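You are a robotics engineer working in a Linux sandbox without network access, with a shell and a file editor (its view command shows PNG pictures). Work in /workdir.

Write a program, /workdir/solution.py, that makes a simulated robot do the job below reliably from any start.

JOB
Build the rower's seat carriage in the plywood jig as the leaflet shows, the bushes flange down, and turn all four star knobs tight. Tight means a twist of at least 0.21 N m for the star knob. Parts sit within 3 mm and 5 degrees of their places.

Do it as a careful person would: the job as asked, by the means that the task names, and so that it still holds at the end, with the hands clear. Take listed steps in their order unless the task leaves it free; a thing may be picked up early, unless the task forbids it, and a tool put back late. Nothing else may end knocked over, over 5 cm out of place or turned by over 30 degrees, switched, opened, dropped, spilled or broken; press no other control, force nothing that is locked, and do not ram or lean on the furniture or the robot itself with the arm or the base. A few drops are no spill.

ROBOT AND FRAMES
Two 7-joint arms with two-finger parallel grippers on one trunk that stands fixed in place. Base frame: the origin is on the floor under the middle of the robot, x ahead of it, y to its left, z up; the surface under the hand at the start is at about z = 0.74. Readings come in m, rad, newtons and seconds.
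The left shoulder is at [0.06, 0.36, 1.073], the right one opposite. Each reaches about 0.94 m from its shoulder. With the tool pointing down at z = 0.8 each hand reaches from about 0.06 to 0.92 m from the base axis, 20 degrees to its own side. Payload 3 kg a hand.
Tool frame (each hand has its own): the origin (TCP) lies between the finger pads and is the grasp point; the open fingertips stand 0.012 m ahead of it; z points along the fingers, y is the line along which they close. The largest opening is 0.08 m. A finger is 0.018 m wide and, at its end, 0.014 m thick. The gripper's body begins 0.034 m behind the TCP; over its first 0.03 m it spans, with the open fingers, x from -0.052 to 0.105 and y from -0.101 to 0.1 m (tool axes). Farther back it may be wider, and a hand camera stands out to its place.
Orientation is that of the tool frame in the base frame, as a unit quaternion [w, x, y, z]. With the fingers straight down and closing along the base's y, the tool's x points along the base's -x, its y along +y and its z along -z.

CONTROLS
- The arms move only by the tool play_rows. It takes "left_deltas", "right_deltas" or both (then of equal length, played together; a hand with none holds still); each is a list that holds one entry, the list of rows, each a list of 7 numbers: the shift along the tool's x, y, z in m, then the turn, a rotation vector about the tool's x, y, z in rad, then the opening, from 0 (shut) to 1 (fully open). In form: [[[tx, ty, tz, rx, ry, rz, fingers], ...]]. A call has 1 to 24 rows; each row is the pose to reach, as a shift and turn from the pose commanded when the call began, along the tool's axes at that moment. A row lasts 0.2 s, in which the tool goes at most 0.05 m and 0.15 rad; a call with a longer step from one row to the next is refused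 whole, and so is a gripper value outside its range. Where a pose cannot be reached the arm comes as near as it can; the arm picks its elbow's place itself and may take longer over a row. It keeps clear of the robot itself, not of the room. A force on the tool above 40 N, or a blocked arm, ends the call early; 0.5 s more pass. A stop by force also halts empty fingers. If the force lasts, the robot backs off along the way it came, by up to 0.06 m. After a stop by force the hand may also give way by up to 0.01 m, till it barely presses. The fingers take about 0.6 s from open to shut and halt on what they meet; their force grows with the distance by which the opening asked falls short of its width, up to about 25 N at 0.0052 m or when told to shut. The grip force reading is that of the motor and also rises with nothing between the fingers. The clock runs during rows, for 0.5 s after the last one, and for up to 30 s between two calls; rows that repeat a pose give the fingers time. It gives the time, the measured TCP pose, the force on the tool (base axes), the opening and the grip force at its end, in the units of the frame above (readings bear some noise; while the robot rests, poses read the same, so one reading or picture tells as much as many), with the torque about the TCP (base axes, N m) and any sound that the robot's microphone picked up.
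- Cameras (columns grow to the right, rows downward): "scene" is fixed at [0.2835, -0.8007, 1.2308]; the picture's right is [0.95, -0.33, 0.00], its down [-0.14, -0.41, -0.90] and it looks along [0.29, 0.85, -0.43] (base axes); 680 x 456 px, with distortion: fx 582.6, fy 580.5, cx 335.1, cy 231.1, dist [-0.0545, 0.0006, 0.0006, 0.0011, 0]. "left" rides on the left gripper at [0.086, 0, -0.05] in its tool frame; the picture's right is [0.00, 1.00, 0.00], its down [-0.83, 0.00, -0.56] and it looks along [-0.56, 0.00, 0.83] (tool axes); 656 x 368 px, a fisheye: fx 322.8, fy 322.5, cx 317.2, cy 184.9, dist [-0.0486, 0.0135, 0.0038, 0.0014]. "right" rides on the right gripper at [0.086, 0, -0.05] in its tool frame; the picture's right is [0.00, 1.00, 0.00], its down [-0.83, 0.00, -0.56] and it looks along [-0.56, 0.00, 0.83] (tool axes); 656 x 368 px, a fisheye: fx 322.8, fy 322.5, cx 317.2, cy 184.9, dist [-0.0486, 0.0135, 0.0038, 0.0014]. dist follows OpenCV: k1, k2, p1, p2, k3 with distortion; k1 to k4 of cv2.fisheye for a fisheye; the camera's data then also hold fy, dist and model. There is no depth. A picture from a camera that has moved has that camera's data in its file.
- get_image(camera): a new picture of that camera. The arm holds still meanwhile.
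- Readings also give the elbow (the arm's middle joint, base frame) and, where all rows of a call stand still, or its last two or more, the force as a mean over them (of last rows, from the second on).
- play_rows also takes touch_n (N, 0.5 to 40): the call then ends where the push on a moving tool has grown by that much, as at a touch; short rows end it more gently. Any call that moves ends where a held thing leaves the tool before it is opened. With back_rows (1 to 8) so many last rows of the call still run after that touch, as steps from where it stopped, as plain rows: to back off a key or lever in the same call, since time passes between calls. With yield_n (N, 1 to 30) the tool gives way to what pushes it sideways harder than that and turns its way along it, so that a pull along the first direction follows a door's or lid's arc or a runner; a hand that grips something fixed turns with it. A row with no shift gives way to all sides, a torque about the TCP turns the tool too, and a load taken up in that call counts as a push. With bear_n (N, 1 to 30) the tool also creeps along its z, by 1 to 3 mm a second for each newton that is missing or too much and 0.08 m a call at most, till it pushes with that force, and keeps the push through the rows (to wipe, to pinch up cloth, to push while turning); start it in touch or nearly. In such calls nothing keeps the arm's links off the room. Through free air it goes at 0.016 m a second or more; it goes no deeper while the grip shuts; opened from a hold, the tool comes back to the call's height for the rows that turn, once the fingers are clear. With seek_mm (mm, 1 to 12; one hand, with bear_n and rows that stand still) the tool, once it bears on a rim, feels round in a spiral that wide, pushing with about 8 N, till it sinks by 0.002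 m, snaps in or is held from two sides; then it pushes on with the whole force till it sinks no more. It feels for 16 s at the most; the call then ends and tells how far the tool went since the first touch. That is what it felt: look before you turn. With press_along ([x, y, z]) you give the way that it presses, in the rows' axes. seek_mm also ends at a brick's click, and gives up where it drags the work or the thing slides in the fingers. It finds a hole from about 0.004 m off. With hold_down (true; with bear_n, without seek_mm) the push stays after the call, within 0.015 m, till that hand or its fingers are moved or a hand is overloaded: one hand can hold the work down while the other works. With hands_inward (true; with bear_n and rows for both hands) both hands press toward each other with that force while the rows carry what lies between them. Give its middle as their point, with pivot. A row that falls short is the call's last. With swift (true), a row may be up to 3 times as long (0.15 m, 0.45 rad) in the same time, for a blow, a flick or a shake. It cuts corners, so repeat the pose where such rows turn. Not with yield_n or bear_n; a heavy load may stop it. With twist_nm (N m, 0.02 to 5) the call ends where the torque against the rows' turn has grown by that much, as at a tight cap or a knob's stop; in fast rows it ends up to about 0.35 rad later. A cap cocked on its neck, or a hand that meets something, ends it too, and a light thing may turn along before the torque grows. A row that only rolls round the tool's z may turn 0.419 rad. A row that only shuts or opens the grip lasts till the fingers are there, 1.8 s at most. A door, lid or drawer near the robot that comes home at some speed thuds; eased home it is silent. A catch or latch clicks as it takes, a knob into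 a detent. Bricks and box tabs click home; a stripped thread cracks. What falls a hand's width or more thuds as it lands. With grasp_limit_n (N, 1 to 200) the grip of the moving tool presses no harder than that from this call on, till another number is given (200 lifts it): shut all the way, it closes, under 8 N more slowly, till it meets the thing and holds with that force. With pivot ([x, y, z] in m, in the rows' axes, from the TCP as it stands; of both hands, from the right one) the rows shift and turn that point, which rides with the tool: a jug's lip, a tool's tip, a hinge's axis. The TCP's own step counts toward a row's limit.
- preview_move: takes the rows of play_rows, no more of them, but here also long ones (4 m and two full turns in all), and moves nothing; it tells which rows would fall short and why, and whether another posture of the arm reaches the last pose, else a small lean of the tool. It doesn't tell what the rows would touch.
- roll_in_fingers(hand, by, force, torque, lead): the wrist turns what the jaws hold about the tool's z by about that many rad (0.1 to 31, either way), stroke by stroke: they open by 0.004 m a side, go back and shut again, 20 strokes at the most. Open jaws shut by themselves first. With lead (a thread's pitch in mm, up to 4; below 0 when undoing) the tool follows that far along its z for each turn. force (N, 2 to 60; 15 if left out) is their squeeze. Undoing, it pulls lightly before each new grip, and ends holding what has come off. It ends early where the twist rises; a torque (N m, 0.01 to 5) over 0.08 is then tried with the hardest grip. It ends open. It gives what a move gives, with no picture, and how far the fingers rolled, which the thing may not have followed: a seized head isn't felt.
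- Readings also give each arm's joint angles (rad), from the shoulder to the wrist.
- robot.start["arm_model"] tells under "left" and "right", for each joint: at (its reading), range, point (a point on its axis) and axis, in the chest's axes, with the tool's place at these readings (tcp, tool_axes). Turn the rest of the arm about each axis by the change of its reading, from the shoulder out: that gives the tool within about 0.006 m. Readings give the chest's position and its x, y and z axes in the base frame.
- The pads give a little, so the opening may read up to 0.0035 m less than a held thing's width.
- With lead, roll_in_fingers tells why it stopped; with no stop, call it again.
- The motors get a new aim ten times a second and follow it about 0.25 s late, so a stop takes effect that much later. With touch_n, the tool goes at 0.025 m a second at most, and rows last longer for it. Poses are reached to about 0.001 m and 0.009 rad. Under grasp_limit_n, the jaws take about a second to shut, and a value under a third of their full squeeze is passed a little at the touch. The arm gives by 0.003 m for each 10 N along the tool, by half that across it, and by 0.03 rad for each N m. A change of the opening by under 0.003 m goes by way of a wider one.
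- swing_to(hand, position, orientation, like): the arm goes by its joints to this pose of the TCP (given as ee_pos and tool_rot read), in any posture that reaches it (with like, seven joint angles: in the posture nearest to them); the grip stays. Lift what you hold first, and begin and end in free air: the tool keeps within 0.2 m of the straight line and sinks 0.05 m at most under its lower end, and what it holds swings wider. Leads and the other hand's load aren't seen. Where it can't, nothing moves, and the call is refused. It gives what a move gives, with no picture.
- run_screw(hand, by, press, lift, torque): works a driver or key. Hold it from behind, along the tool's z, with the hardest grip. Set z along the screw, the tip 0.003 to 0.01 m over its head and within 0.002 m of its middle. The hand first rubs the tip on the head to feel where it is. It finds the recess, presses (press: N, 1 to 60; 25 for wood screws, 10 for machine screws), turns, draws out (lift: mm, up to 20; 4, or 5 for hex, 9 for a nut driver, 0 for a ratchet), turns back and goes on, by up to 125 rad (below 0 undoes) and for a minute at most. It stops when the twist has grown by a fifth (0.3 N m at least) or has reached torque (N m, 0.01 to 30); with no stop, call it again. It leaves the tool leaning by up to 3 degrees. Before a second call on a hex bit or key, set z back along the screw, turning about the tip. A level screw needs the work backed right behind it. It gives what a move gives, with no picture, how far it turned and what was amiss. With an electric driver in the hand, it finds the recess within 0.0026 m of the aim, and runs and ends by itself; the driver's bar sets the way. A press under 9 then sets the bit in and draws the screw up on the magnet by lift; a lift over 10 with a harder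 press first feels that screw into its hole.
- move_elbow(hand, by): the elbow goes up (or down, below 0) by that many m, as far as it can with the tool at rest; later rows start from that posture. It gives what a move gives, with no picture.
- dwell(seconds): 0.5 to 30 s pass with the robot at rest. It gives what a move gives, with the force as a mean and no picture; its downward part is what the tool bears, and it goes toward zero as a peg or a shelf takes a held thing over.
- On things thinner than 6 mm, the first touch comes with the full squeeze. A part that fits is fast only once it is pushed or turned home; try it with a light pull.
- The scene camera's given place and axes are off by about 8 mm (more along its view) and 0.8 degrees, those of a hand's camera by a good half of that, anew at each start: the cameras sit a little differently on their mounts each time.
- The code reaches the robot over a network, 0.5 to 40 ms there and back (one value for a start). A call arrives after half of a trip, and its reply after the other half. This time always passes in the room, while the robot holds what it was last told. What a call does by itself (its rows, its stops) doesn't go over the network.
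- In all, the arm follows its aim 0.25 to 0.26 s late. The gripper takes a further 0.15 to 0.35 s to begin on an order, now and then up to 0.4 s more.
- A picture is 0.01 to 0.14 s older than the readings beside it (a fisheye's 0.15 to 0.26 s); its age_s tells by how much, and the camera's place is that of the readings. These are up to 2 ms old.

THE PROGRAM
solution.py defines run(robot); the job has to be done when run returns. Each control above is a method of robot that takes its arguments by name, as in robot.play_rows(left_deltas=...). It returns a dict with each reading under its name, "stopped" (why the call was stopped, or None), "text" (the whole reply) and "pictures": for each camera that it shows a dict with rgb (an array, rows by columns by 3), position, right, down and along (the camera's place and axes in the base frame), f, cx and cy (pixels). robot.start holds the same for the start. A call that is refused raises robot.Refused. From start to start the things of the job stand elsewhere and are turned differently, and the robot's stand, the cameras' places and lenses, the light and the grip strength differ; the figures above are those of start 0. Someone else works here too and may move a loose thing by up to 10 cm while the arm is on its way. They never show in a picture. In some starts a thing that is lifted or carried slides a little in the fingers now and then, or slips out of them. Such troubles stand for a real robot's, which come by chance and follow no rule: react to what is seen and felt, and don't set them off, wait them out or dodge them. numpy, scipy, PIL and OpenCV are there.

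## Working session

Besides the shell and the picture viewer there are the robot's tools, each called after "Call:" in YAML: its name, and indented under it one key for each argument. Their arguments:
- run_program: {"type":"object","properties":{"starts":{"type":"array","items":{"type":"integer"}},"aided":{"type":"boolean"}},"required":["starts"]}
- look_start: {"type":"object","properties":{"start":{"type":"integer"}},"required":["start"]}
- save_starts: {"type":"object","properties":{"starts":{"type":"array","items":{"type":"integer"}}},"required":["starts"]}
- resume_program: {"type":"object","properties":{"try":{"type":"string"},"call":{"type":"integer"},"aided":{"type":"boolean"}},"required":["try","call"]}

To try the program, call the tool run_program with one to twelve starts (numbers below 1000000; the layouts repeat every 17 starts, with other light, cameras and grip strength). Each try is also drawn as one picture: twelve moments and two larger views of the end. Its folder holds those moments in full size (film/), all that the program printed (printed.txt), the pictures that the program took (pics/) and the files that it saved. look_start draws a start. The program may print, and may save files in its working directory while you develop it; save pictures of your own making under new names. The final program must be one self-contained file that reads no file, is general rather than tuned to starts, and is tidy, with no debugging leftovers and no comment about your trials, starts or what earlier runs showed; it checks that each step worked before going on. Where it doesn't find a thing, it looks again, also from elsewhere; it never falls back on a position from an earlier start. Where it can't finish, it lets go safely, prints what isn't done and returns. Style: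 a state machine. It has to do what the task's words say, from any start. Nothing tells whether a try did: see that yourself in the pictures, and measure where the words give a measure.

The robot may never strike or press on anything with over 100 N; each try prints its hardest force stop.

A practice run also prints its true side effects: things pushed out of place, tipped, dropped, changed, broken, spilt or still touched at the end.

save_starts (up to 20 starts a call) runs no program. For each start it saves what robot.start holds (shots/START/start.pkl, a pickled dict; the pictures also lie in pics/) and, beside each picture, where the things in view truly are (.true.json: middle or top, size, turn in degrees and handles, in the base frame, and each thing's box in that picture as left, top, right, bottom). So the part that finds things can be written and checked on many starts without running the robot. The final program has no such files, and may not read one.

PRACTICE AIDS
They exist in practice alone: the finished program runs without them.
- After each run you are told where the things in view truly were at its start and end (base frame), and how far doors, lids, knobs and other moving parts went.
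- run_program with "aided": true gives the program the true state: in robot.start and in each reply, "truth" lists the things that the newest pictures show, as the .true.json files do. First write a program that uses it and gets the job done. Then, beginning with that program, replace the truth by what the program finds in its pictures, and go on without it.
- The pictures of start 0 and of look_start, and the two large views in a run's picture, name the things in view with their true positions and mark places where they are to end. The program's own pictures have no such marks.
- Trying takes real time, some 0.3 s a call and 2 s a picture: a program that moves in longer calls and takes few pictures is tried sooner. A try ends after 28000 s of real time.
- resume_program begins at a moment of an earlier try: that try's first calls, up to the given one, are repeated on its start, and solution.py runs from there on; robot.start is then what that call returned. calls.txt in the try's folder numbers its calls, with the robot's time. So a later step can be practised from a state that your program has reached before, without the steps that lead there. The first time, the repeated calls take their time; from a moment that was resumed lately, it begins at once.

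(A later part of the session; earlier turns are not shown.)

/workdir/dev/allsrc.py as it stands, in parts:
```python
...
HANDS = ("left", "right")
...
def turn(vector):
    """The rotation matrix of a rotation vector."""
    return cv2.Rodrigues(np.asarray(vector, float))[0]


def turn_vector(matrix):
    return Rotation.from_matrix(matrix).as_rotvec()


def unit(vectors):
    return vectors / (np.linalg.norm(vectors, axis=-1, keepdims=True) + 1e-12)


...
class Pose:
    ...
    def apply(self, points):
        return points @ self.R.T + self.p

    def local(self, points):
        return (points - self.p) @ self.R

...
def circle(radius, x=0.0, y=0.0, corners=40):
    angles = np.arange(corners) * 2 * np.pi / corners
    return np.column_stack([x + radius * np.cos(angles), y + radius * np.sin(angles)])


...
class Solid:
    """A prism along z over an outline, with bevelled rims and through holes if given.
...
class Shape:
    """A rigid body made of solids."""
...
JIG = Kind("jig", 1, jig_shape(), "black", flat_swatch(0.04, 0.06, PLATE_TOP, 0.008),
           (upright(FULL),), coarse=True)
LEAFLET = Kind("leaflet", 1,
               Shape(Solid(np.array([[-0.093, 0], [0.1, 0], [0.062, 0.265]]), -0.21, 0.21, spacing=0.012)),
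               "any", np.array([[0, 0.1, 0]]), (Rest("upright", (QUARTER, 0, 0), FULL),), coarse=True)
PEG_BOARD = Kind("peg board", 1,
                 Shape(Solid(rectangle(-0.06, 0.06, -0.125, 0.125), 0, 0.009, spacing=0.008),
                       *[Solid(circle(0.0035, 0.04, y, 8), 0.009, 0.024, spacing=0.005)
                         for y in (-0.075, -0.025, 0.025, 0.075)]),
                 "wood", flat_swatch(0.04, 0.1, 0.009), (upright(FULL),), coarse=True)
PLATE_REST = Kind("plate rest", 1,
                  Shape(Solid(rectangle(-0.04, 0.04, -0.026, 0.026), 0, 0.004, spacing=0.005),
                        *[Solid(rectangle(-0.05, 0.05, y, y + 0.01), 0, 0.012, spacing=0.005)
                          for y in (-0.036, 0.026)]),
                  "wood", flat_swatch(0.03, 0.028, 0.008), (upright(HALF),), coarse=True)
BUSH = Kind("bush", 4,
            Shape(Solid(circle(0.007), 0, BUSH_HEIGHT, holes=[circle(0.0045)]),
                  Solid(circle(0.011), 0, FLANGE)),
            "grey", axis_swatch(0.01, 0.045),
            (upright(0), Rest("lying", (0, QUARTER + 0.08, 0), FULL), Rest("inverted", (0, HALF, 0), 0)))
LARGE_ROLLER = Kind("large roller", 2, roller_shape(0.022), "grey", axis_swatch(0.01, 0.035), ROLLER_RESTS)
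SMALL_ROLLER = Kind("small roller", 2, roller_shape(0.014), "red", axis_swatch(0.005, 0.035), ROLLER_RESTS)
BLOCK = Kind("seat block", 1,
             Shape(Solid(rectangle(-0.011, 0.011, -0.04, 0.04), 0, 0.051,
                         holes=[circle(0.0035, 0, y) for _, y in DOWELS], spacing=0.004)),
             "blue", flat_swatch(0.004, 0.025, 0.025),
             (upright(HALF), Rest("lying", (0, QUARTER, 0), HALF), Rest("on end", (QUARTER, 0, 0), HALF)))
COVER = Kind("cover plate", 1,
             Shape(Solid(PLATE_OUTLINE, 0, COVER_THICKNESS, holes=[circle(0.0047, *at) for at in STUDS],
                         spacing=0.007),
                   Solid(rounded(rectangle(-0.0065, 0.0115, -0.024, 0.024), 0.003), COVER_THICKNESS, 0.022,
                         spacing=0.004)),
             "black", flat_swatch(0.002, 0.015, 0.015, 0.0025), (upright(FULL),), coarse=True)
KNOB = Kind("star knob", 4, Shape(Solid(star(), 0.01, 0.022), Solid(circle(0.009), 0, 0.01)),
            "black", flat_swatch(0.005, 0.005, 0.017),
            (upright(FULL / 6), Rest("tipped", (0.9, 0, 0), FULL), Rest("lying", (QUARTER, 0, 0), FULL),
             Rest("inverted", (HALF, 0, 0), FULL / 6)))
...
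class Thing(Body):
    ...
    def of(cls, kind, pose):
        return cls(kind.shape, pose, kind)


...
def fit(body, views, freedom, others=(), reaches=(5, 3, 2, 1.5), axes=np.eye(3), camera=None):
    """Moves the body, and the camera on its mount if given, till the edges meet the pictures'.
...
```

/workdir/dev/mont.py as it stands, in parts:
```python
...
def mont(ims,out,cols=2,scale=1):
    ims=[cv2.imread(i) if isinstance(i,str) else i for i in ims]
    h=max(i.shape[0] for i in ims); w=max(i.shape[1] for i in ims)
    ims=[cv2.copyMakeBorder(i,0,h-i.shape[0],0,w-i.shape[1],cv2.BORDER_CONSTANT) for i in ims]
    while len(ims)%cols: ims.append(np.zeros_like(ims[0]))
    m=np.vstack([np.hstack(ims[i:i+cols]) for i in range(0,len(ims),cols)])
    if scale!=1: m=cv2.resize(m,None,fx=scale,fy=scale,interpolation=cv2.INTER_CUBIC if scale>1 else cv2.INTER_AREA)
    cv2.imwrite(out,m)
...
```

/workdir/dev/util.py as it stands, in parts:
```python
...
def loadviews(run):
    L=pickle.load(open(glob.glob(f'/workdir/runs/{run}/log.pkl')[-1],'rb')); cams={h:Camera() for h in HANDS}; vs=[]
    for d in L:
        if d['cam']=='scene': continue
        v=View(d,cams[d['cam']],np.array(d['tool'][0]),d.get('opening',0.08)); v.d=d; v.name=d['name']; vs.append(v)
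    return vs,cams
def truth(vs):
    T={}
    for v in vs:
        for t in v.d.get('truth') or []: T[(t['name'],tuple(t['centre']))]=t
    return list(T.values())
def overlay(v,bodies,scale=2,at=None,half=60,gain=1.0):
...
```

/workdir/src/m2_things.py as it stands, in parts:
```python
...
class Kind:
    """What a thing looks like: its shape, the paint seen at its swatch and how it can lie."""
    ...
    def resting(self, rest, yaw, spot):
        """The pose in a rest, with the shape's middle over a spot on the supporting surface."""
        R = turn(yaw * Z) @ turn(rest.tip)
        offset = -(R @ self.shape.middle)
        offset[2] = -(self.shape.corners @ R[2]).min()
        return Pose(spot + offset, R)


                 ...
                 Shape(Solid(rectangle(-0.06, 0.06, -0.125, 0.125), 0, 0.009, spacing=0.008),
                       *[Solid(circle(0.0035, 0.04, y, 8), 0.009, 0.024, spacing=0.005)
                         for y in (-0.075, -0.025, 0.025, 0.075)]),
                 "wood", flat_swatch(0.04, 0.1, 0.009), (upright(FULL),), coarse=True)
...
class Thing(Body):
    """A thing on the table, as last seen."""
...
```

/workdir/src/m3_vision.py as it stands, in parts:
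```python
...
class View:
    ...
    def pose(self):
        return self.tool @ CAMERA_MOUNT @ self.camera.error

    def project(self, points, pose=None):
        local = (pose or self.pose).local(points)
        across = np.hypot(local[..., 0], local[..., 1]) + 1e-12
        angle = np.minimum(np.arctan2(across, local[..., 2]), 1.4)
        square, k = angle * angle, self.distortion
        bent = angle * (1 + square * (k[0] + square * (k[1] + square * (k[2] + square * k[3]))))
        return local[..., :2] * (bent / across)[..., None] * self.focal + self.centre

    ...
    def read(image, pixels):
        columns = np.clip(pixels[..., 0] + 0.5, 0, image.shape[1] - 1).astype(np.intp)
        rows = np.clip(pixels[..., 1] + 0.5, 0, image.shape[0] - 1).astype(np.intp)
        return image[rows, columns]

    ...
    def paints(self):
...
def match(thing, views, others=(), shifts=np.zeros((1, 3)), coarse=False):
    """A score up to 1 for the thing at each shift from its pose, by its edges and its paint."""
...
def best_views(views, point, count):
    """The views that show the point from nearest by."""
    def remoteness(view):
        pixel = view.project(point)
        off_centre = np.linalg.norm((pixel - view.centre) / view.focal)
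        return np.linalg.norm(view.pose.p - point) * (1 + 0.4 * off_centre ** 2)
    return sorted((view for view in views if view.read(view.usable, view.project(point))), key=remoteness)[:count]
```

```bash
cd /workdir/dev; cat > t2.py <<'E'
from util import *
vs,cams=loadviews('008_start5'); T=truth(vs)
for t in T: print(t)
E
python3 t2.py | cut -c1-260; cat mont.py
```

```text
{'name': 'flanged bush', 'centre': [0.783, 0.214, 0.766], 'size': [0.022, 0.022, 0.052], 'yaw': -120.0, 'tilt': 0, 'foot_top_z': [0.74, 0.792]}
{'name': 'large roller', 'centre': [0.496, -0.084, 0.764], 'size': [0.044, 0.044, 0.049], 'yaw': 128.0, 'tilt': 0, 'foot_top_z': [0.74, 0.789]}
{'name': 'flanged bush', 'centre': [0.711, 0.235, 0.748], 'size': [0.022, 0.022, 0.052], 'yaw': 11.0, 'tilt': 94, 'foot_top_z': [0.732, 0.765]}
{'name': 'large roller', 'centre': [0.415, 0.104, 0.764], 'size': [0.044, 0.044, 0.049], 'yaw': 48.0, 'tilt': 0, 'foot_top_z': [0.74, 0.789]}
{'name': 'flanged bush', 'centre': [0.698, 0.567, 0.766], 'size': [0.022, 0.022, 0.052], 'yaw': 118.0, 'tilt': 0, 'foot_top_z': [0.74, 0.792]}
{'name': 'small roller', 'centre': [0.737, 0.02, 0.764], 'size': [0.028, 0.028, 0.049], 'yaw': -116.0, 'tilt': 0, 'foot_top_z': [0.74, 0.789]}
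{'name': 'flanged bush', 'centre': [0.744, 0.146, 0.766], 'size': [0.022, 0.022, 0.052], 'yaw': -98.0, 'tilt': 0, 'foot_top_z': [0.74, 0.792]}
{'name': 'small roller', 'centre': [0.42, -0.085, 0.764], 'size': [0.028, 0.028, 0.049], 'yaw': 169.0, 'tilt': 0, 'foot_top_z': [0.74, 0.789]}
{'name': 'seat block', 'centre': [0.533, 0.35, 0.766], 'size': [0.08, 0.022, 0.051], 'yaw': 148.0, 'tilt': 0, 'foot_top_z': [0.74, 0.791]}
{'name': 'cover plate', 'centre': [0.673, -0.278, 0.76], 'size': [0.21, 0.12, 0.022], 'yaw': -43.0, 'tilt': 6, 'foot_top_z': [0.737, 0.783]}
{'name': 'star knob', 'centre': [0.661, 0.254, 0.754], 'size': [0.032, 0.029, 0.022], 'yaw': -1.0, 'tilt': 44, 'foot_top_z': [0.732, 0.775]}
{'name': 'star knob', 'centre': [0.787, 0.375, 0.751], 'size': [0.032, 0.029, 0.022], 'yaw': -164.0, 'tilt': 0, 'foot_top_z': [0.74, 0.762]}
{'name': 'star knob', 'centre': [0.53, 0.441, 0.751], 'size': [0.032, 0.029, 0.022], 'yaw': -49.0, 'tilt': 0, 'foot_top_z': [0.74, 0.762]}
{'name': 'star knob', 'centre': [0.646, 0.33, 0.76], 'size': [0.032, 0.029, 0.022], 'yaw': -109.0, 'tilt': 0, 'foot_top_z': [0.749, 0.771]}
{'name': 'axle plate', 'centre': [0.607, 0.1, 0.789], 'size': [0.21, 0.12, 0.074], 'yaw': -90.0, 'tilt': 0, 'foot_top_z': [0.752, 0.825]}
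{'name': 'peg board', 'centre': [0.67, 0.395, 0.752], 'size': [0.25, 0.12, 0.024], 'yaw': -90.0, 'tilt': 0, 'foot_top_z': [0.74, 0.764]}
{'name': 'plate rest', 'centre': [0.625, -0.219, 0.746], 'size': [0.072, 0.1, 0.012], 'yaw': -86.0, 'tilt': 0, 'foot_top_z': [0.74, 0.752]}
{'name': 'leaflet', 'centre': [0.921, 0.102, 0.873], 'size': [0.42, 0.193, 0.265], 'yaw': -91.0, 'tilt': 0, 'foot_top_z': [0.74, 1.005]}
import cv2,numpy as np,sys
def mont(ims,out,cols=2,scale=1):
    ims=[cv2.imread(i) if isinstance(i,str) else i for i in ims]
    h=max(i.shape[0] for i in ims); w=max(i.shape[1] for i in ims)
    ims=[cv2.copyMakeBorder(i,0,h-i.shape[0],0,w-i.shape[1],cv2.BORDER_CONSTANT) for i in ims]
    while len(ims)%cols: ims.append(np.zeros_like(ims[0]))
    m=np.vstack([np.hstack(ims[i:i+cols]) for i in range(0,len(ims),cols)])
    if scale!=1: m=cv2.resize(m,None,fx=scale,fy=scale,interpolation=cv2.INTER_CUBIC if scale>1 else cv2.INTER_AREA)
    cv2.imwrite(out,m)
if __name__=='__main__':
    mont(sys.argv[4:],sys.argv[1],int(sys.argv[2]),float(sys.argv[3]))
```

```bash
cd /workdir/dev; cat >> util.py <<'E'
KN={'flanged bush':BUSH,'large roller':LARGE_ROLLER,'small roller':SMALL_ROLLER,'seat block':BLOCK,'cover plate':COVER,'star knob':KNOB,'peg board':PEG_BOARD,'plate rest':PLATE_REST,'leaflet':LEAFLET,'axle plate':JIG}
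def calibrated(run):
    vs,cams=loadviews(run); T=truth(vs)
    J=[np.array(t['centre']) for t in T if t['name']=='axle plate'][0]
    jig=Thing.of(JIG,Pose(J*[1,1,0]+[0,0,0.74]))
    for h in HANDS:
        cv=[v for v in vs if v.name=='cal' and v.camera is cams[h]]
        if cv: fit(jig,cv,[0.01,0.01,0.001,1e-4,1e-4,0.05],reaches=(14,10,6,4,3,2,2,1.5,1.5),camera=cams[h])
    return vs,cams,T,jig
def true_thing(t):
    k=KN[t['name']]; yaw=np.radians(t['yaw'])+(0 if k in(KNOB,) else np.pi/2)
    if k is LEAFLET: yaw=np.radians(t['yaw'])+np.pi/2
    c=np.array(t['centre']); P=k.resting(k.rests[0],yaw,c*[1,1,0]+[0,0,t['foot_top_z'][0] if k is not JIG else 0.74])
    return Thing.of(k,P)
E
cat > t2.py <<'E'
from util import *
vs,cams,T,jig=calibrated('008_start1')
things=[true_thing(t) for t in T if t['name']!='axle plate']+[jig]
ims=[]
for name,half,sc in (('star knob',40,5),('flanged bush',50,4),('large roller',66,3),('small roller',50,4)):
    for th in [x for x in things if x.kind is KN[name]][:2]:
        bv=best_views(vs,th.middle,5); p0=th.pose.p
        fit(th,bv,[0.003,0.003,0.0005,1e-4,1e-4,0.2],[x for x in things if x is not th])
        print(name,(th.pose.p-p0)*1000,match(th,bv,[x for x in things if x is not th]))
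        ims.append(overlay(bv[0],[th],sc,th.middle,half,1.6))
mont(ims,'../pics/a.png',4)
E
python3 t2.py
```

```text
star knob [ 0.344  -0.0156 -0.1373] [0.7771]
star knob [-0.1028 -0.397  -0.0728] [0.7605]
flanged bush [ 0.1983 -0.289   0.0691] [0.5661]
flanged bush [ 0.0396 -0.0469 -0.13  ] [0.6275]
large roller [-0.1779 -0.6363  0.2589] [0.8296]
large roller [ 0.6316 -0.3201  0.2316] [0.8258]
small roller [-0.3673  0.2922 -0.1774] [0.922]
small roller [ 0.2879  0.4608 -0.3379] [0.9172]
```

View /workdir/pics/a.png

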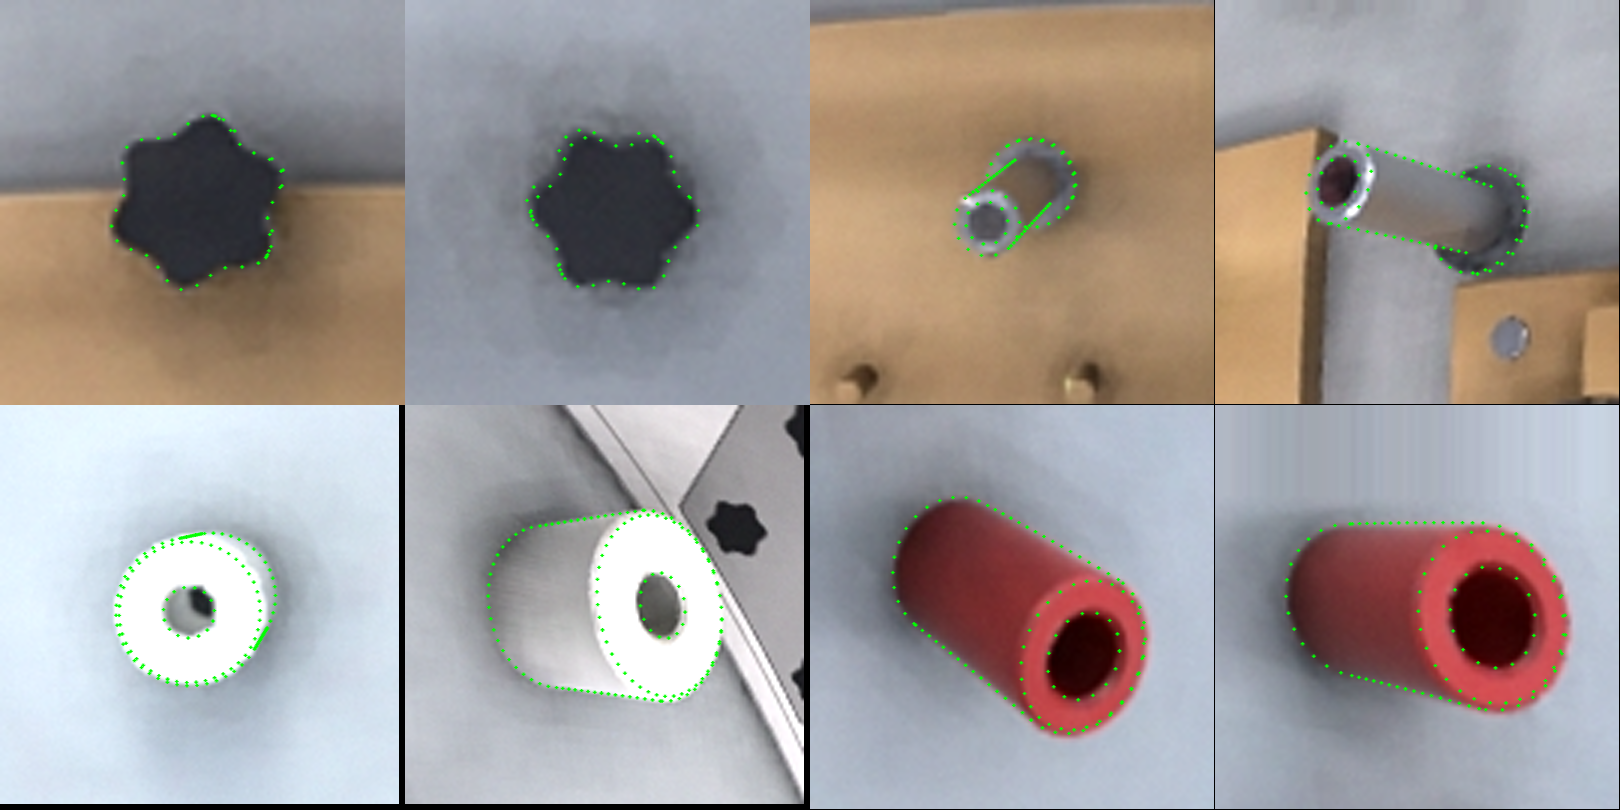

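```bash
cd /workdir/dev; cat > t2.py <<'E'
from util import *
ims=[]
vs,cams,T,jig=calibrated('008_start1')
things=[true_thing(t) for t in T if t['name']!='axle plate']+[jig]
for t in T:
    if t['name'] in('cover plate','plate rest','peg board','leaflet','seat block'): print(t)
for name,half,sc in (('seat block',100,2.6),('cover plate',175,1.5),('peg board',175,1.5),('plate rest',100,2.6),('leaflet',260,1)):
    for th in [x for x in things if x.kind is KN[name]][:1]:
        bv=best_views(vs,th.middle,5); p0=th.pose
        fit(th,bv,[0.003,0.003,0.005,0.1,0.1,0.1] if th.kind is COVER else [0.003,0.003,0.0005,1e-4,1e-4,0.2],[x for x in things if x is not th],reaches=(10,6,4,2,1.5))
        print(name,(th.pose.p-p0.p)*1000,turn_vector(th.pose.R@p0.R.T),match(th,bv,[x for x in things if x is not th]))
        ims.append(overlay(bv[0],[th],sc,th.middle,half,1.6))
th=[x for x in things if x.kind is BUSH][0]; ims.append(overlay(best_views(vs,th.middle,5)[0],[th],8,th.middle,32,1.6))
mont(ims,'../pics/a.png',3)
E
python3 t2.py
```

```text
{'name': 'seat block', 'centre': [0.489, 0.306, 0.766], 'size': [0.08, 0.022, 0.051], 'yaw': 89.0, 'tilt': 0, 'foot_top_z': [0.74, 0.791]}
{'name': 'cover plate', 'centre': [0.703, -0.219, 0.763], 'size': [0.21, 0.12, 0.022], 'yaw': -62.0, 'tilt': 0, 'foot_top_z': [0.752, 0.774]}
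{'name': 'peg board', 'centre': [0.67, 0.395, 0.752], 'size': [0.25, 0.12, 0.024], 'yaw': -90.0, 'tilt': 0, 'foot_top_z': [0.74, 0.764]}
{'name': 'plate rest', 'centre': [0.684, -0.234, 0.746], 'size': [0.072, 0.1, 0.012], 'yaw': -76.0, 'tilt': 0, 'foot_top_z': [0.74, 0.752]}
{'name': 'leaflet', 'centre': [0.919, 0.1, 0.873], 'size': [0.42, 0.193, 0.265], 'yaw': -90.0, 'tilt': 0, 'foot_top_z': [0.74, 1.005]}
seat block [0.4214 0.6558 0.2872] [ 0.     -0.      0.0064] [0.8451]
cover plate [ 0.164  -0.5572 -0.1923] [ 0.0017 -0.0021 -0.0076] [0.8934]
peg board [ 0.2798 -0.2878 -0.1721] [0.     0.     0.0017] [0.5434]
plate rest [0. 0. 0.] [0. 0. 0.] [0.]
leaflet [0. 0. 0.] [0. 0. 0.] [0.]Traceback (most recent call last):
  File "/workdir/dev/t2.py", line 12, in <module>
    ims.append(overlay(bv[0],[th],sc,th.middle,half,1.6))
                       ~~^^^
IndexError: list index out of range
```

View /workdir/pics/a.png

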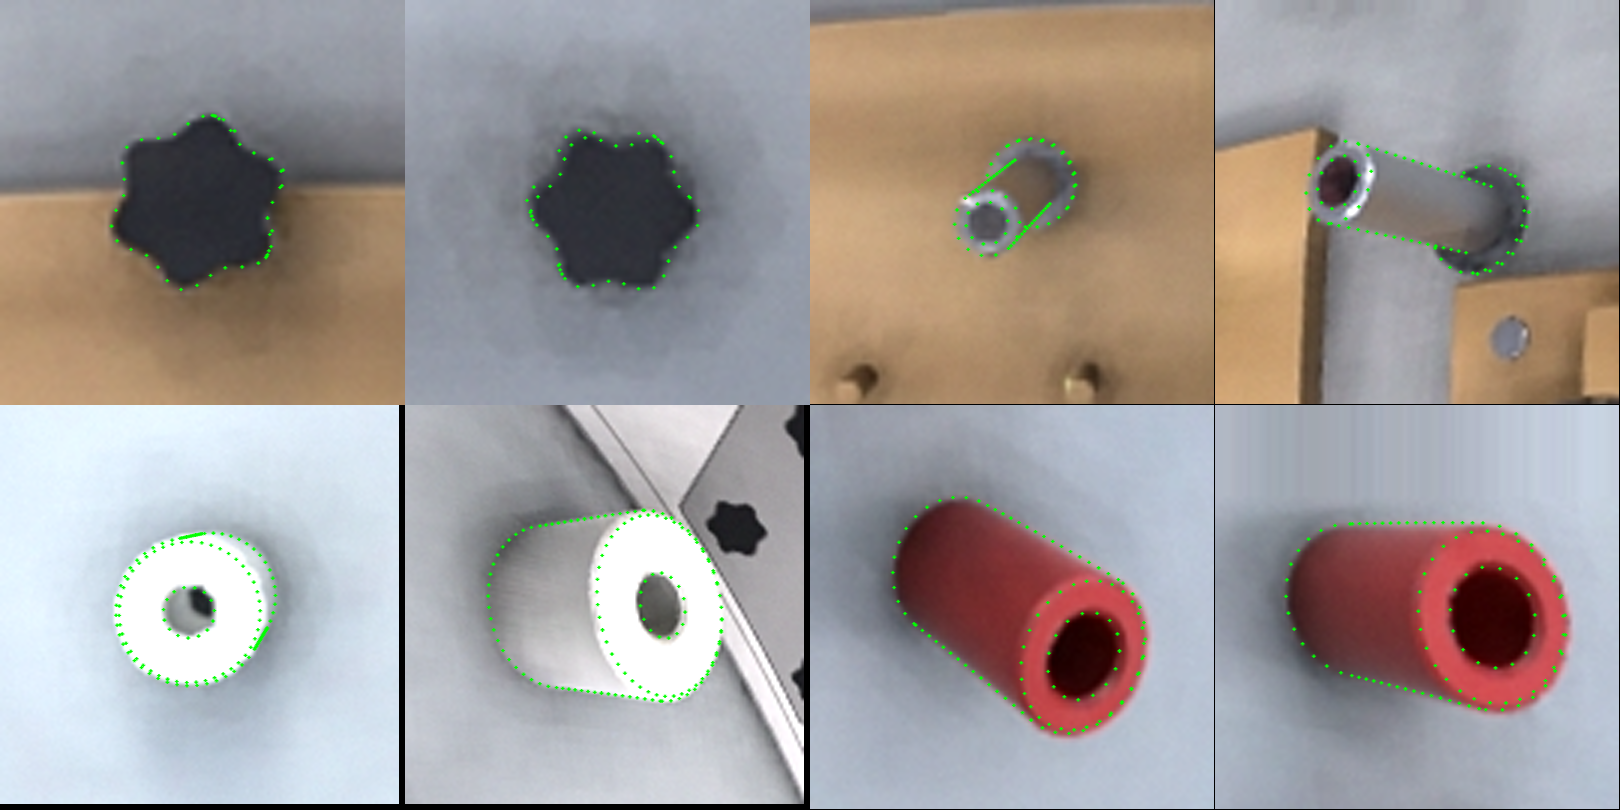

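```bash
cd /workdir/dev; cat > t2.py <<'E'
from util import *
ims=[]
for run,items in (('008_start1',(('seat block',100,2.6),('cover plate',175,1.5),('peg board',175,1.5))),('008_start2',(('plate rest',100,2.6),('leaflet',260,1),('flanged bush',32,8)))):
  vs,cams,T,jig=calibrated(run)
  things=[true_thing(t) for t in T if t['name']!='axle plate']+[jig]
  for name,half,sc in items:
    for th in [x for x in things if x.kind is KN[name]][:1]:
        at=th.middle if th.kind is not LEAFLET else th.pose.apply(np.array([-0.093,0,0.15]))
        bv=best_views(vs,at,5); p0=th.pose
        if th.kind is not LEAFLET: fit(th,bv,[0.003,0.003,0.005,0.1,0.1,0.1] if th.kind is COVER else [0.003,0.003,0.0005,1e-4,1e-4,0.2],[x for x in things if x is not th],reaches=(10,6,4,2,1.5))
        print(name,(th.pose.p-p0.p)*1000,turn_vector(th.pose.R@p0.R.T),match(th,bv,[x for x in things if x is not th]))
        im=overlay(bv[0],[th],sc,at,half,1.6)
        if th.kind is LEAFLET:
            im=overlay(bv[0],[],1,gain=1.6)
            for p in bv[0].project(th.pose.apply(th.shape.edges[:,:3])): cv2.circle(im,tuple(map(int,p)),1,(0,255,0),-1)
            im=im[:,60:590]
        ims.append(im)
mont(ims,'../pics/a.png',3)
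E
python3 t2.py
```

```text
seat block [0.4214 0.6558 0.2872] [ 0.     -0.      0.0064] [0.8451]
cover plate [ 0.164  -0.5572 -0.1923] [ 0.0017 -0.0021 -0.0076] [0.8934]
peg board [ 0.2798 -0.2878 -0.1721] [0.     0.     0.0017] [0.5434]
plate rest [-0.1033 -0.3428 -0.1982] [ 0.    -0.    -0.011] [0.3849]
leaflet [0. 0. 0.] [0. 0. 0.] [0.5288]
flanged bush [0.0015 0.3448 0.1539] [-0.     -0.      0.0316] [0.429]
```

View /workdir/pics/a.png

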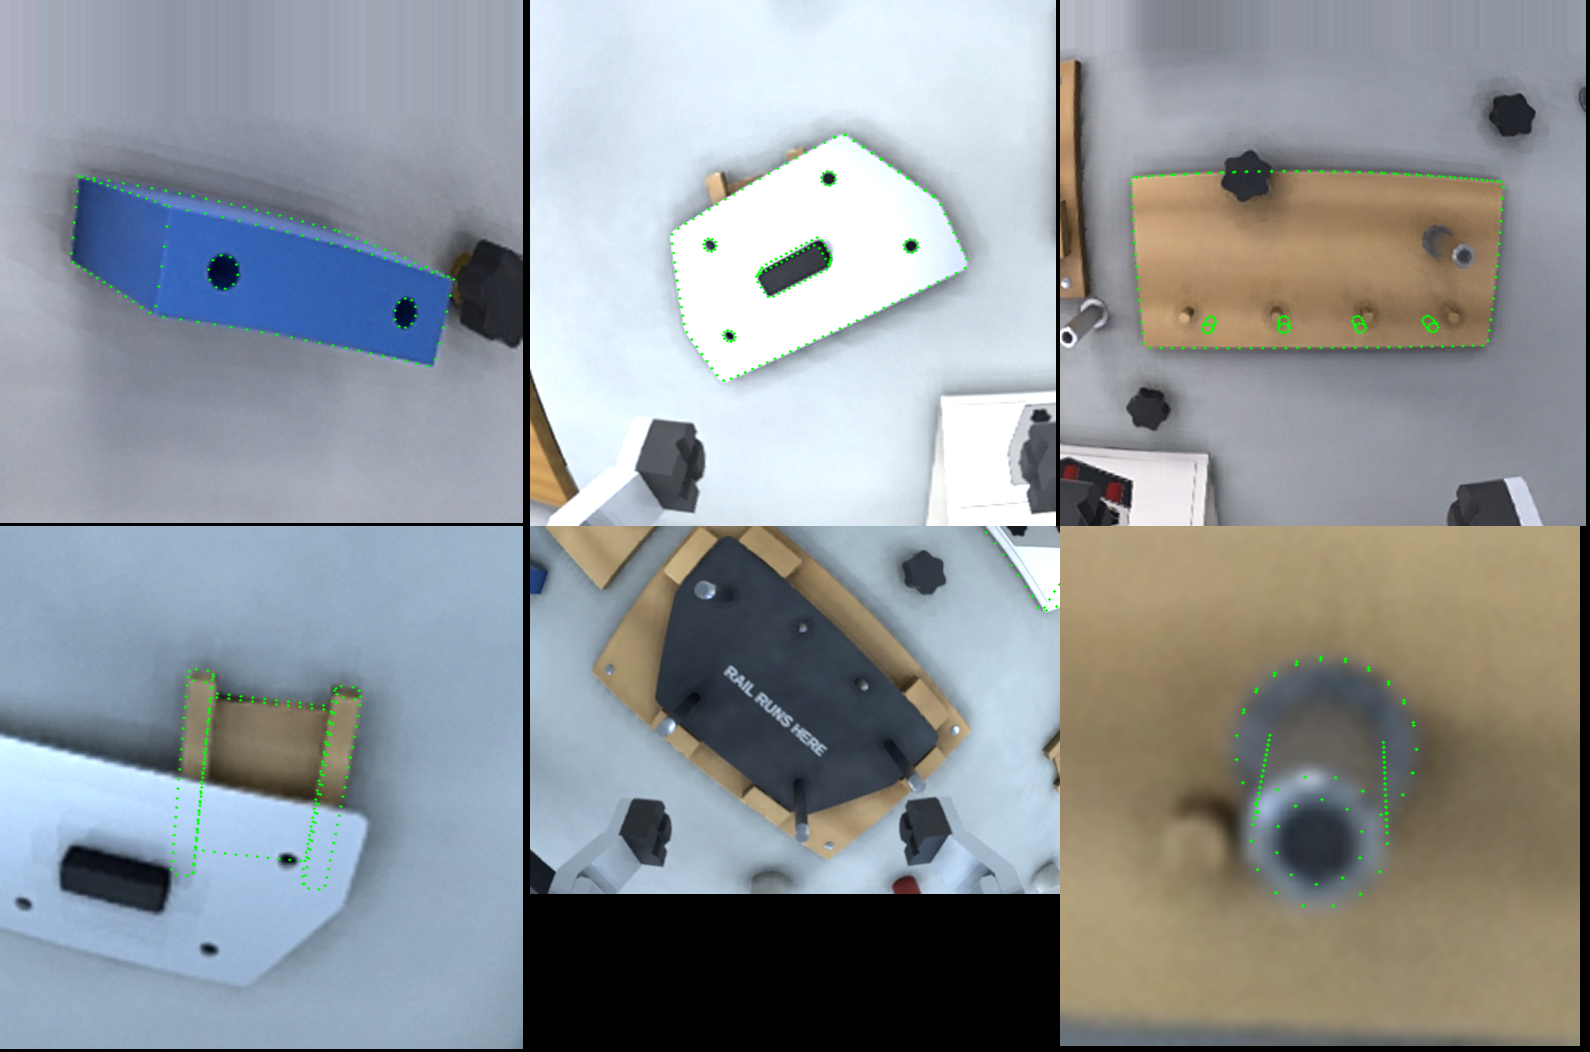

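```bash
cd /workdir/dev; cat > t2.py <<'E'
from util import *
ims=[]
vs,cams,T,jig=calibrated('008_start1')
pb=[true_thing(t) for t in T if t['name']=='peg board'][0]
peg=Kind('peg',1,Shape(Solid(circle(0.004),0,0.015,spacing=0.002)),'any',np.zeros((1,3)),())
for y in(-0.09,-0.03,0.03,0.09):
    th=Thing.of(peg,pb.pose@Pose(np.array([0.035,y,0.009]))); bv=best_views(vs,th.middle,6)
    fit(th,bv,[0.005,0.005,0.002,1e-4,1e-4,1e-4],reaches=(6,4,3,2,1.5)); print(pb.pose.local(th.pose.p),match(th,bv))
ims.append(overlay(bv[0],[th],8,th.middle,24,1.6))
vs,cams,T,jig=calibrated('008_start5')
pb=[true_thing(t) for t in T if t['name']=='peg board'][0]
c=np.array([0.661,0.254,0.754]); bv=best_views(vs,c,12); best=[]
for yaw in np.arange(0,6.28,0.2):
  for spin in (0,0.26,0.52,0.78):
    R=turn(yaw*Z)@turn([0.77,0,0])@turn(spin*Z); th=Thing.of(KNOB,Pose(c-R@KNOB.shape.middle,R)); best.append((match(th,bv[:6],[pb,jig])[0],yaw,spin,th))
best.sort(key=lambda b:-b[0]); print([b[:3] for b in best[:4]]); th=best[0][3]
fit(th,bv[:6],[0.002]*3+[0.2]*3,[pb,jig]); print(th.middle,th.pose.R[:,2],match(th,bv[:6],[pb,jig]))
for v in (bv[0],bv[1],bv[3],bv[5]): ims.append(overlay(v,[th],5,c,40,2))
c=np.array([0.711,0.235,0.748]); bv=best_views(vs,c,12); best=[]
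for yaw in np.arange(0,6.28,0.1):
    th=Thing.of(BUSH,BUSH.resting(BUSH.rests[1],yaw,c*[1,1,0]+0.74*Z)); best.append((match(th,bv[:6],[pb,jig])[0],yaw,th))
best.sort(key=lambda b:-b[0]); print([b[:2] for b in best[:4]]); th=best[0][2]
fit(th,bv[:6],[0.002]*3+[0.2]*3,[pb,jig]); print(th.middle,th.pose.R[:,2],match(th,bv[:6],[pb,jig]))
ims.append(overlay(bv[0],[th],4,c,50,2))
c=np.array([0.53,0.441,0.751]); th=[true_thing(t) for t in T if t['centre']==list(c)][0]
bv=best_views(vs,c,12); fit(th,bv[:5],[0.002]*3+[1e-4,1e-4,0.2])
bv.sort(key=lambda v:unit(v.pose.p-c)[2])
for v in bv[:2]: ims.append(overlay(v,[th],8,c,24,2))
mont(ims,'../pics/a.png',4)
E
python3 t2.py
```

```text
[ 0.0334 -0.0901  0.0093] [0.5332]
[ 0.0335 -0.0304  0.0096] [0.437]
[0.0334 0.0297 0.0097] [0.4085]
[0.033  0.0893 0.0097] [0.4114]
[(np.float64(0.5962102674787302), np.float64(2.8000000000000003), 0.52), (np.float64(0.5909704370927722), np.float64(2.8000000000000003), 0.26), (np.float64(0.5697901782912319), np.float64(2.8000000000000003), 0.78), (np.float64(0.5545714411378235), np.float64(2.8000000000000003), 0)]
[0.6607 0.2539 0.7533] [0.2028 0.6584 0.7248] [0.6311]
[(np.float64(0.4948492173191232), np.float64(4.7)), (np.float64(0.46634067694176784), np.float64(4.800000000000001)), (np.float64(0.4026235078803509), np.float64(4.6000000000000005)), (np.float64(0.3726441166564546), np.float64(4.9))]
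[0.7111 0.2353 0.7483] [ 0.0168 -0.9967 -0.0792] [0.5107]
```

View /workdir/pics/a.png

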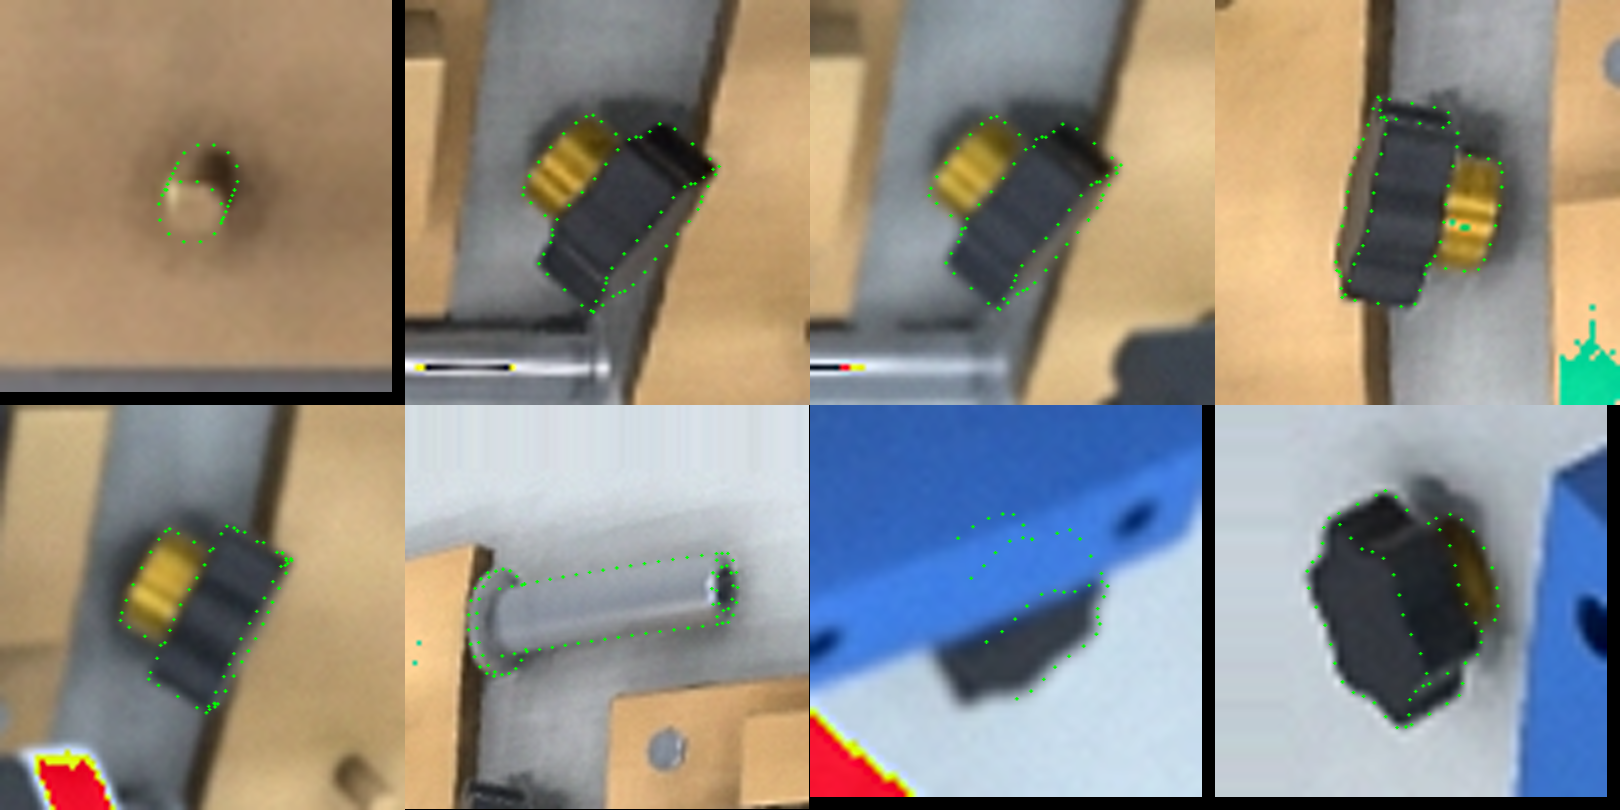

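```bash
cd /workdir; python3 - <<'E'
import re
s=open('src/m2_things.py').read()
s=s.replace("""*[Solid(circle(0.0035, 0.04, y, 8), 0.009, 0.024, spacing=0.005)
                         for y in (-0.075, -0.025, 0.025, 0.075)]),""","""*[Solid(circle(0.004, 0.0333, y, 8), 0.009, 0.024, spacing=0.005)
                         for y in (-0.09, -0.03, 0.03, 0.09)]),""")
open('src/m2_things.py','w').write(s)
E
cd dev; cat > t2.py <<'E'
from util import *
ims=[]
for run in ['008_start1','008_start2','008_start5','008_start7']:
    vs,cams,T,jig=calibrated(run)
    lf=[true_thing(t) for t in T if t['name']=='leaflet'][0]
    sv=[v for v in vs if v.name=='survey']
    for v in (sv[0],):
        im=overlay(v,[],1,gain=1.0)
        for p in v.project(lf.pose.apply(lf.shape.edges[:,:3])): cv2.circle(im,tuple(map(int,p)),1,(0,255,0),-1)
        ims.append(im)
        p=v.paints; c=np.zeros((368,656,3),np.uint8); lev=v.colour.mean(2)
        c[p['grey']]=128; c[p['wood']]=(0,128,200); c[p['red']]=(0,0,255); c[p['blue']]=(255,0,0); c[p['black']]=(60,0,60); c[p['grey']&(lev>1.25)]=255; c[~v.usable]//=3
        ims.append(c)
mont(ims,'../pics/a.png',2,0.9)
E
python3 t2.py
```

```text
(no output)
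```

View /workdir/pics/a.png

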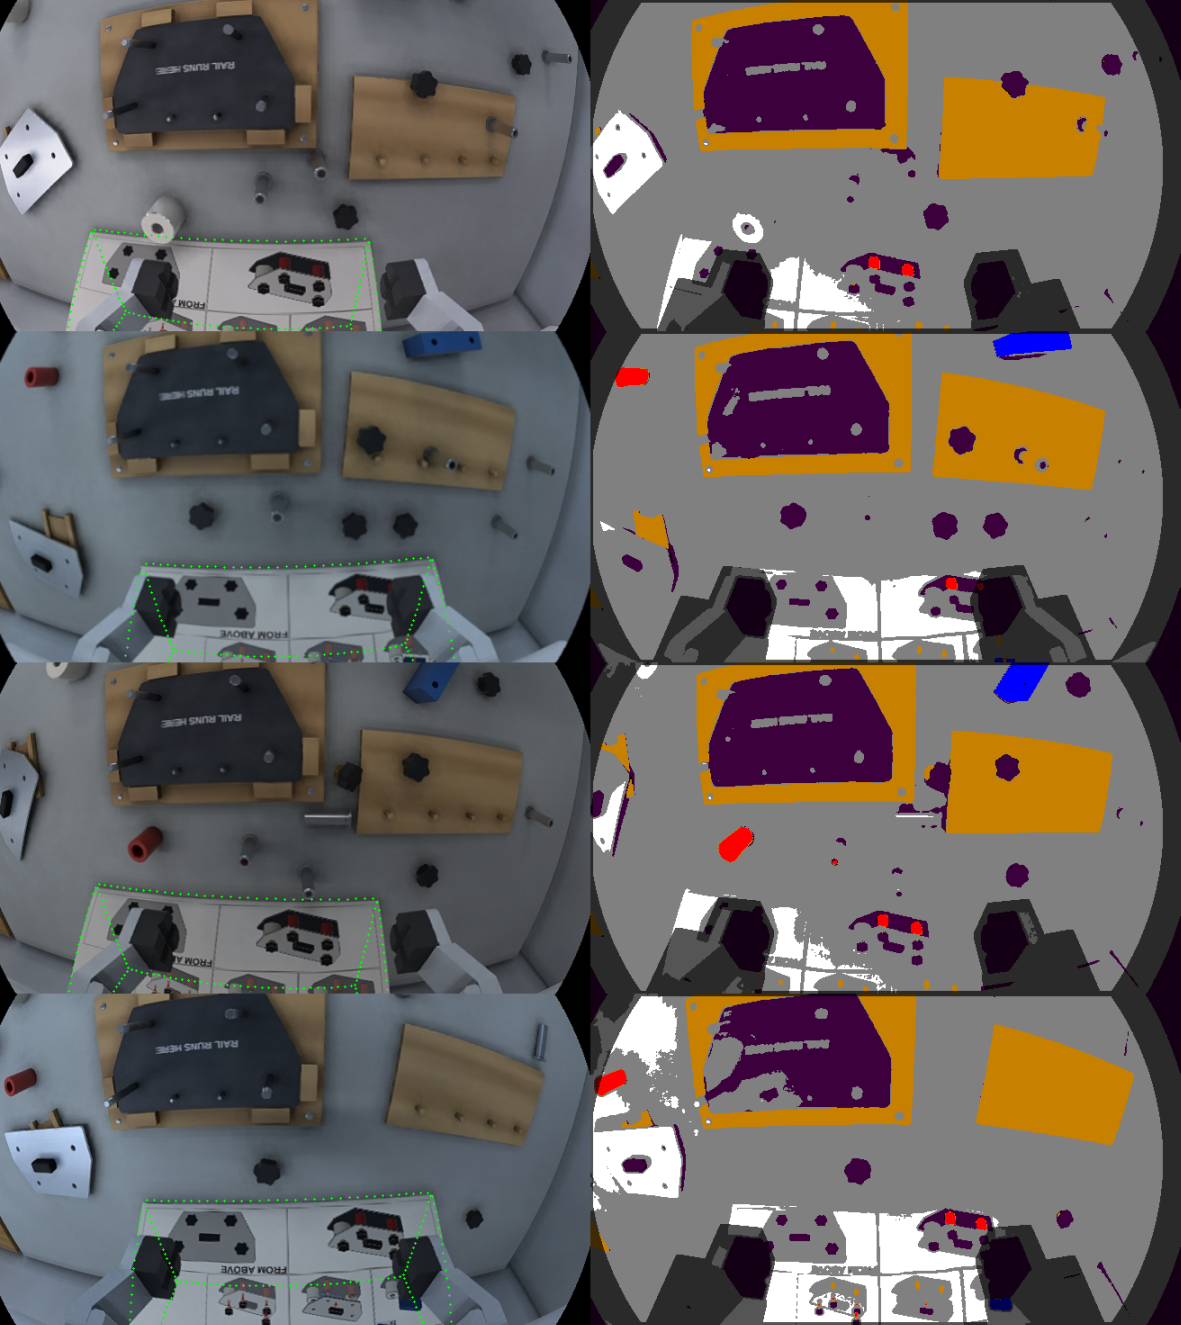

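```bash
cd /workdir/dev; cat > t2.py <<'E'
from util import *
ims=[]
vs,cams,T,jig=calibrated('008_start7')
for v in ([v for v in vs if v.name=='survey'][7],):
    im=cv2.resize(np.clip(v.d['rgb'][...,::-1]*1.3,0,255).astype(np.uint8),None,fx=4,fy=4,interpolation=cv2.INTER_CUBIC)
    for s in v.hand.shape.solids[:4]:
        for p in v.project(v.tool.apply(s.edges[:,:3])): cv2.circle(im,tuple(map(int,(p+0.5)*4)),2,(0,255,0),-1)
    ims.append(im[220*4:,60*4:260*4]); ims.append(im[220*4:,380*4:580*4])
mont(ims,'../pics/a.png',2)
lf=[true_thing(t) for t in T if t['name']=='leaflet'][0]
for run in ['008_start1','008_start2','008_start5','008_start7']:
    vs,cams,T,jig=calibrated(run); lf=[true_thing(t) for t in T if t['name']=='leaflet'][0]
    p0=lf.pose; bv=best_views(vs,lf.pose.apply(np.array([-0.093,0,0])),8); fit(lf,bv,[0.01,0.01,1e-4,1e-4,1e-4,0.1],reaches=(6,4,3,2)); print(lf.pose.p-p0.p,match(lf,bv))
    s,zz=np.meshgrid(np.arange(0,0.5,0.005),np.arange(-0.21,0.21,0.002),indexing='ij'); L=np.stack([-0.093+s*0.155,s*0.265,zz],-1)
    v=[v for v in vs if v.name=='survey'][0]; m=v.read(v.paints['red'],v.project(lf.pose.apply(L)))
    n,lab,st,c=cv2.connectedComponentsWithStats(m.astype(np.uint8))
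    print([(L[lab==i].mean(0),st[i,2:]) for i in range(1,n) if st[i,4]>20])
E
python3 t2.py
```

```text
[ 0.0038 -0.0031  0.    ] [0.814]
[(array([-0.0796,  0.0229, -0.0961]), array([ 7, 12, 71], dtype=int32)), (array([-0.0739,  0.0326, -0.1391]), array([ 8, 12, 72], dtype=int32))]
[0.0032 0.0043 0.    ] [0.2228]
[(array([-0.0797,  0.0227, -0.0921]), array([ 7, 12, 71], dtype=int32))]
[ 0.0038  0.0025 -0.    ] [0.7623]
[(array([-0.0796,  0.023 , -0.092 ]), array([ 7, 12, 70], dtype=int32)), (array([-0.0737,  0.0329, -0.1345]), array([ 8, 12, 75], dtype=int32))]
[0.0043 0.0035 0.    ] [0.2774]
[(array([-0.0797,  0.0228, -0.0921]), array([ 7, 11, 72], dtype=int32)), (array([-0.0741,  0.0324, -0.1349]), array([ 8, 12, 74], dtype=int32))]
```

View /workdir/pics/a.png

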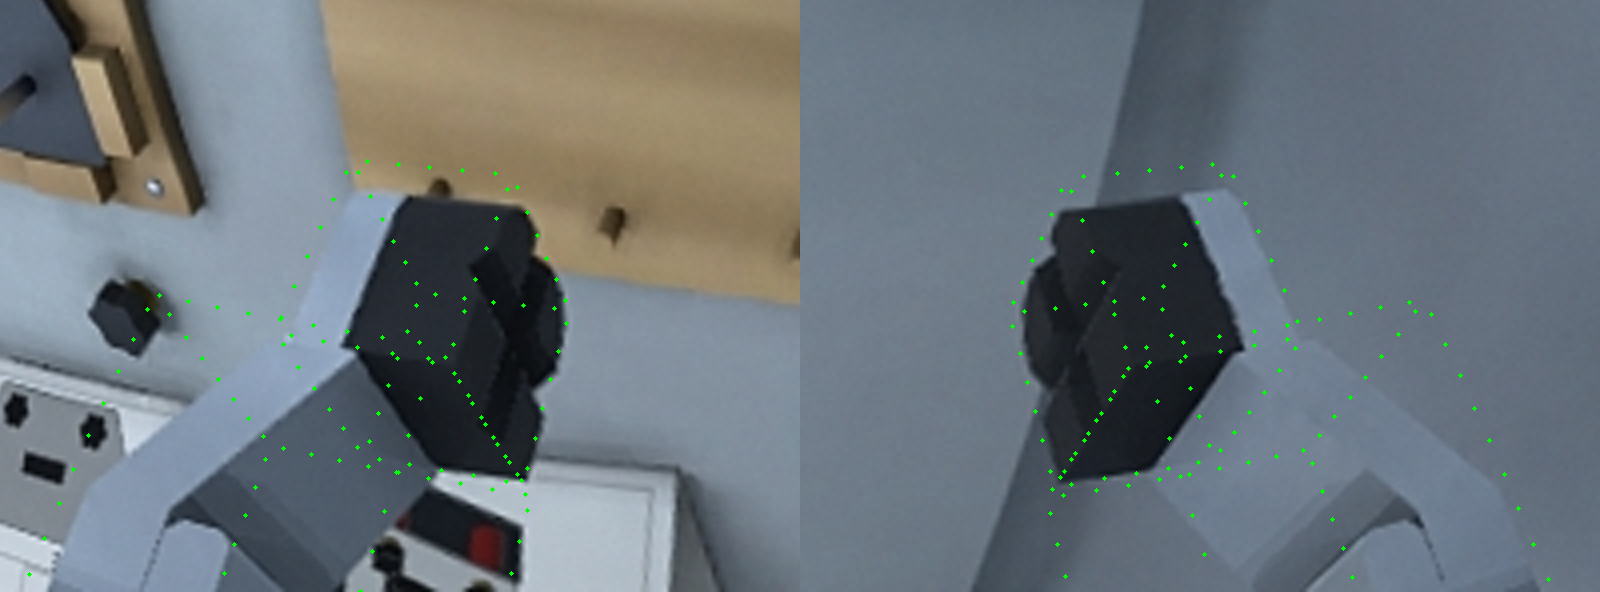

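```bash
cd /workdir/dev; cat > t2.py <<'E'
from util import *
ims=[]
for run in ['008_start2','008_start7']:
    vs,cams,T,jig=calibrated(run); lf=[true_thing(t) for t in T if t['name']=='leaflet'][0]
    s,zz=np.meshgrid(np.arange(0.2,-0.02,-0.0005),np.arange(-0.23,0.23,0.0005),indexing='ij'); d=unit(np.array([0.155,0.265])); L=np.stack([-0.089+s*d[0],s*d[1],zz],-1)
    P=lf.pose.apply(L)
    for v in [v for v in vs if v.name=='survey'][0:1]+[v for v in vs if v.name=='cal'][-1:]:
        uv=v.project(P).astype(np.float32); im=cv2.remap(np.clip(v.colour*150,0,255).astype(np.uint8)[...,::-1].copy(),uv[...,0],uv[...,1],cv2.INTER_LINEAR)
        for z in(-0.21,0,0.21): cv2.circle(im,(int((z+0.23)*2000),400),3,(0,255,0),-1); cv2.circle(im,(int((z+0.23)*2000),200),3,(0,255,0),-1)
        ims.append(im)
mont(ims,'../pics/a.png',2,0.9)
E
python3 t2.py
```

```text
(no output)
```

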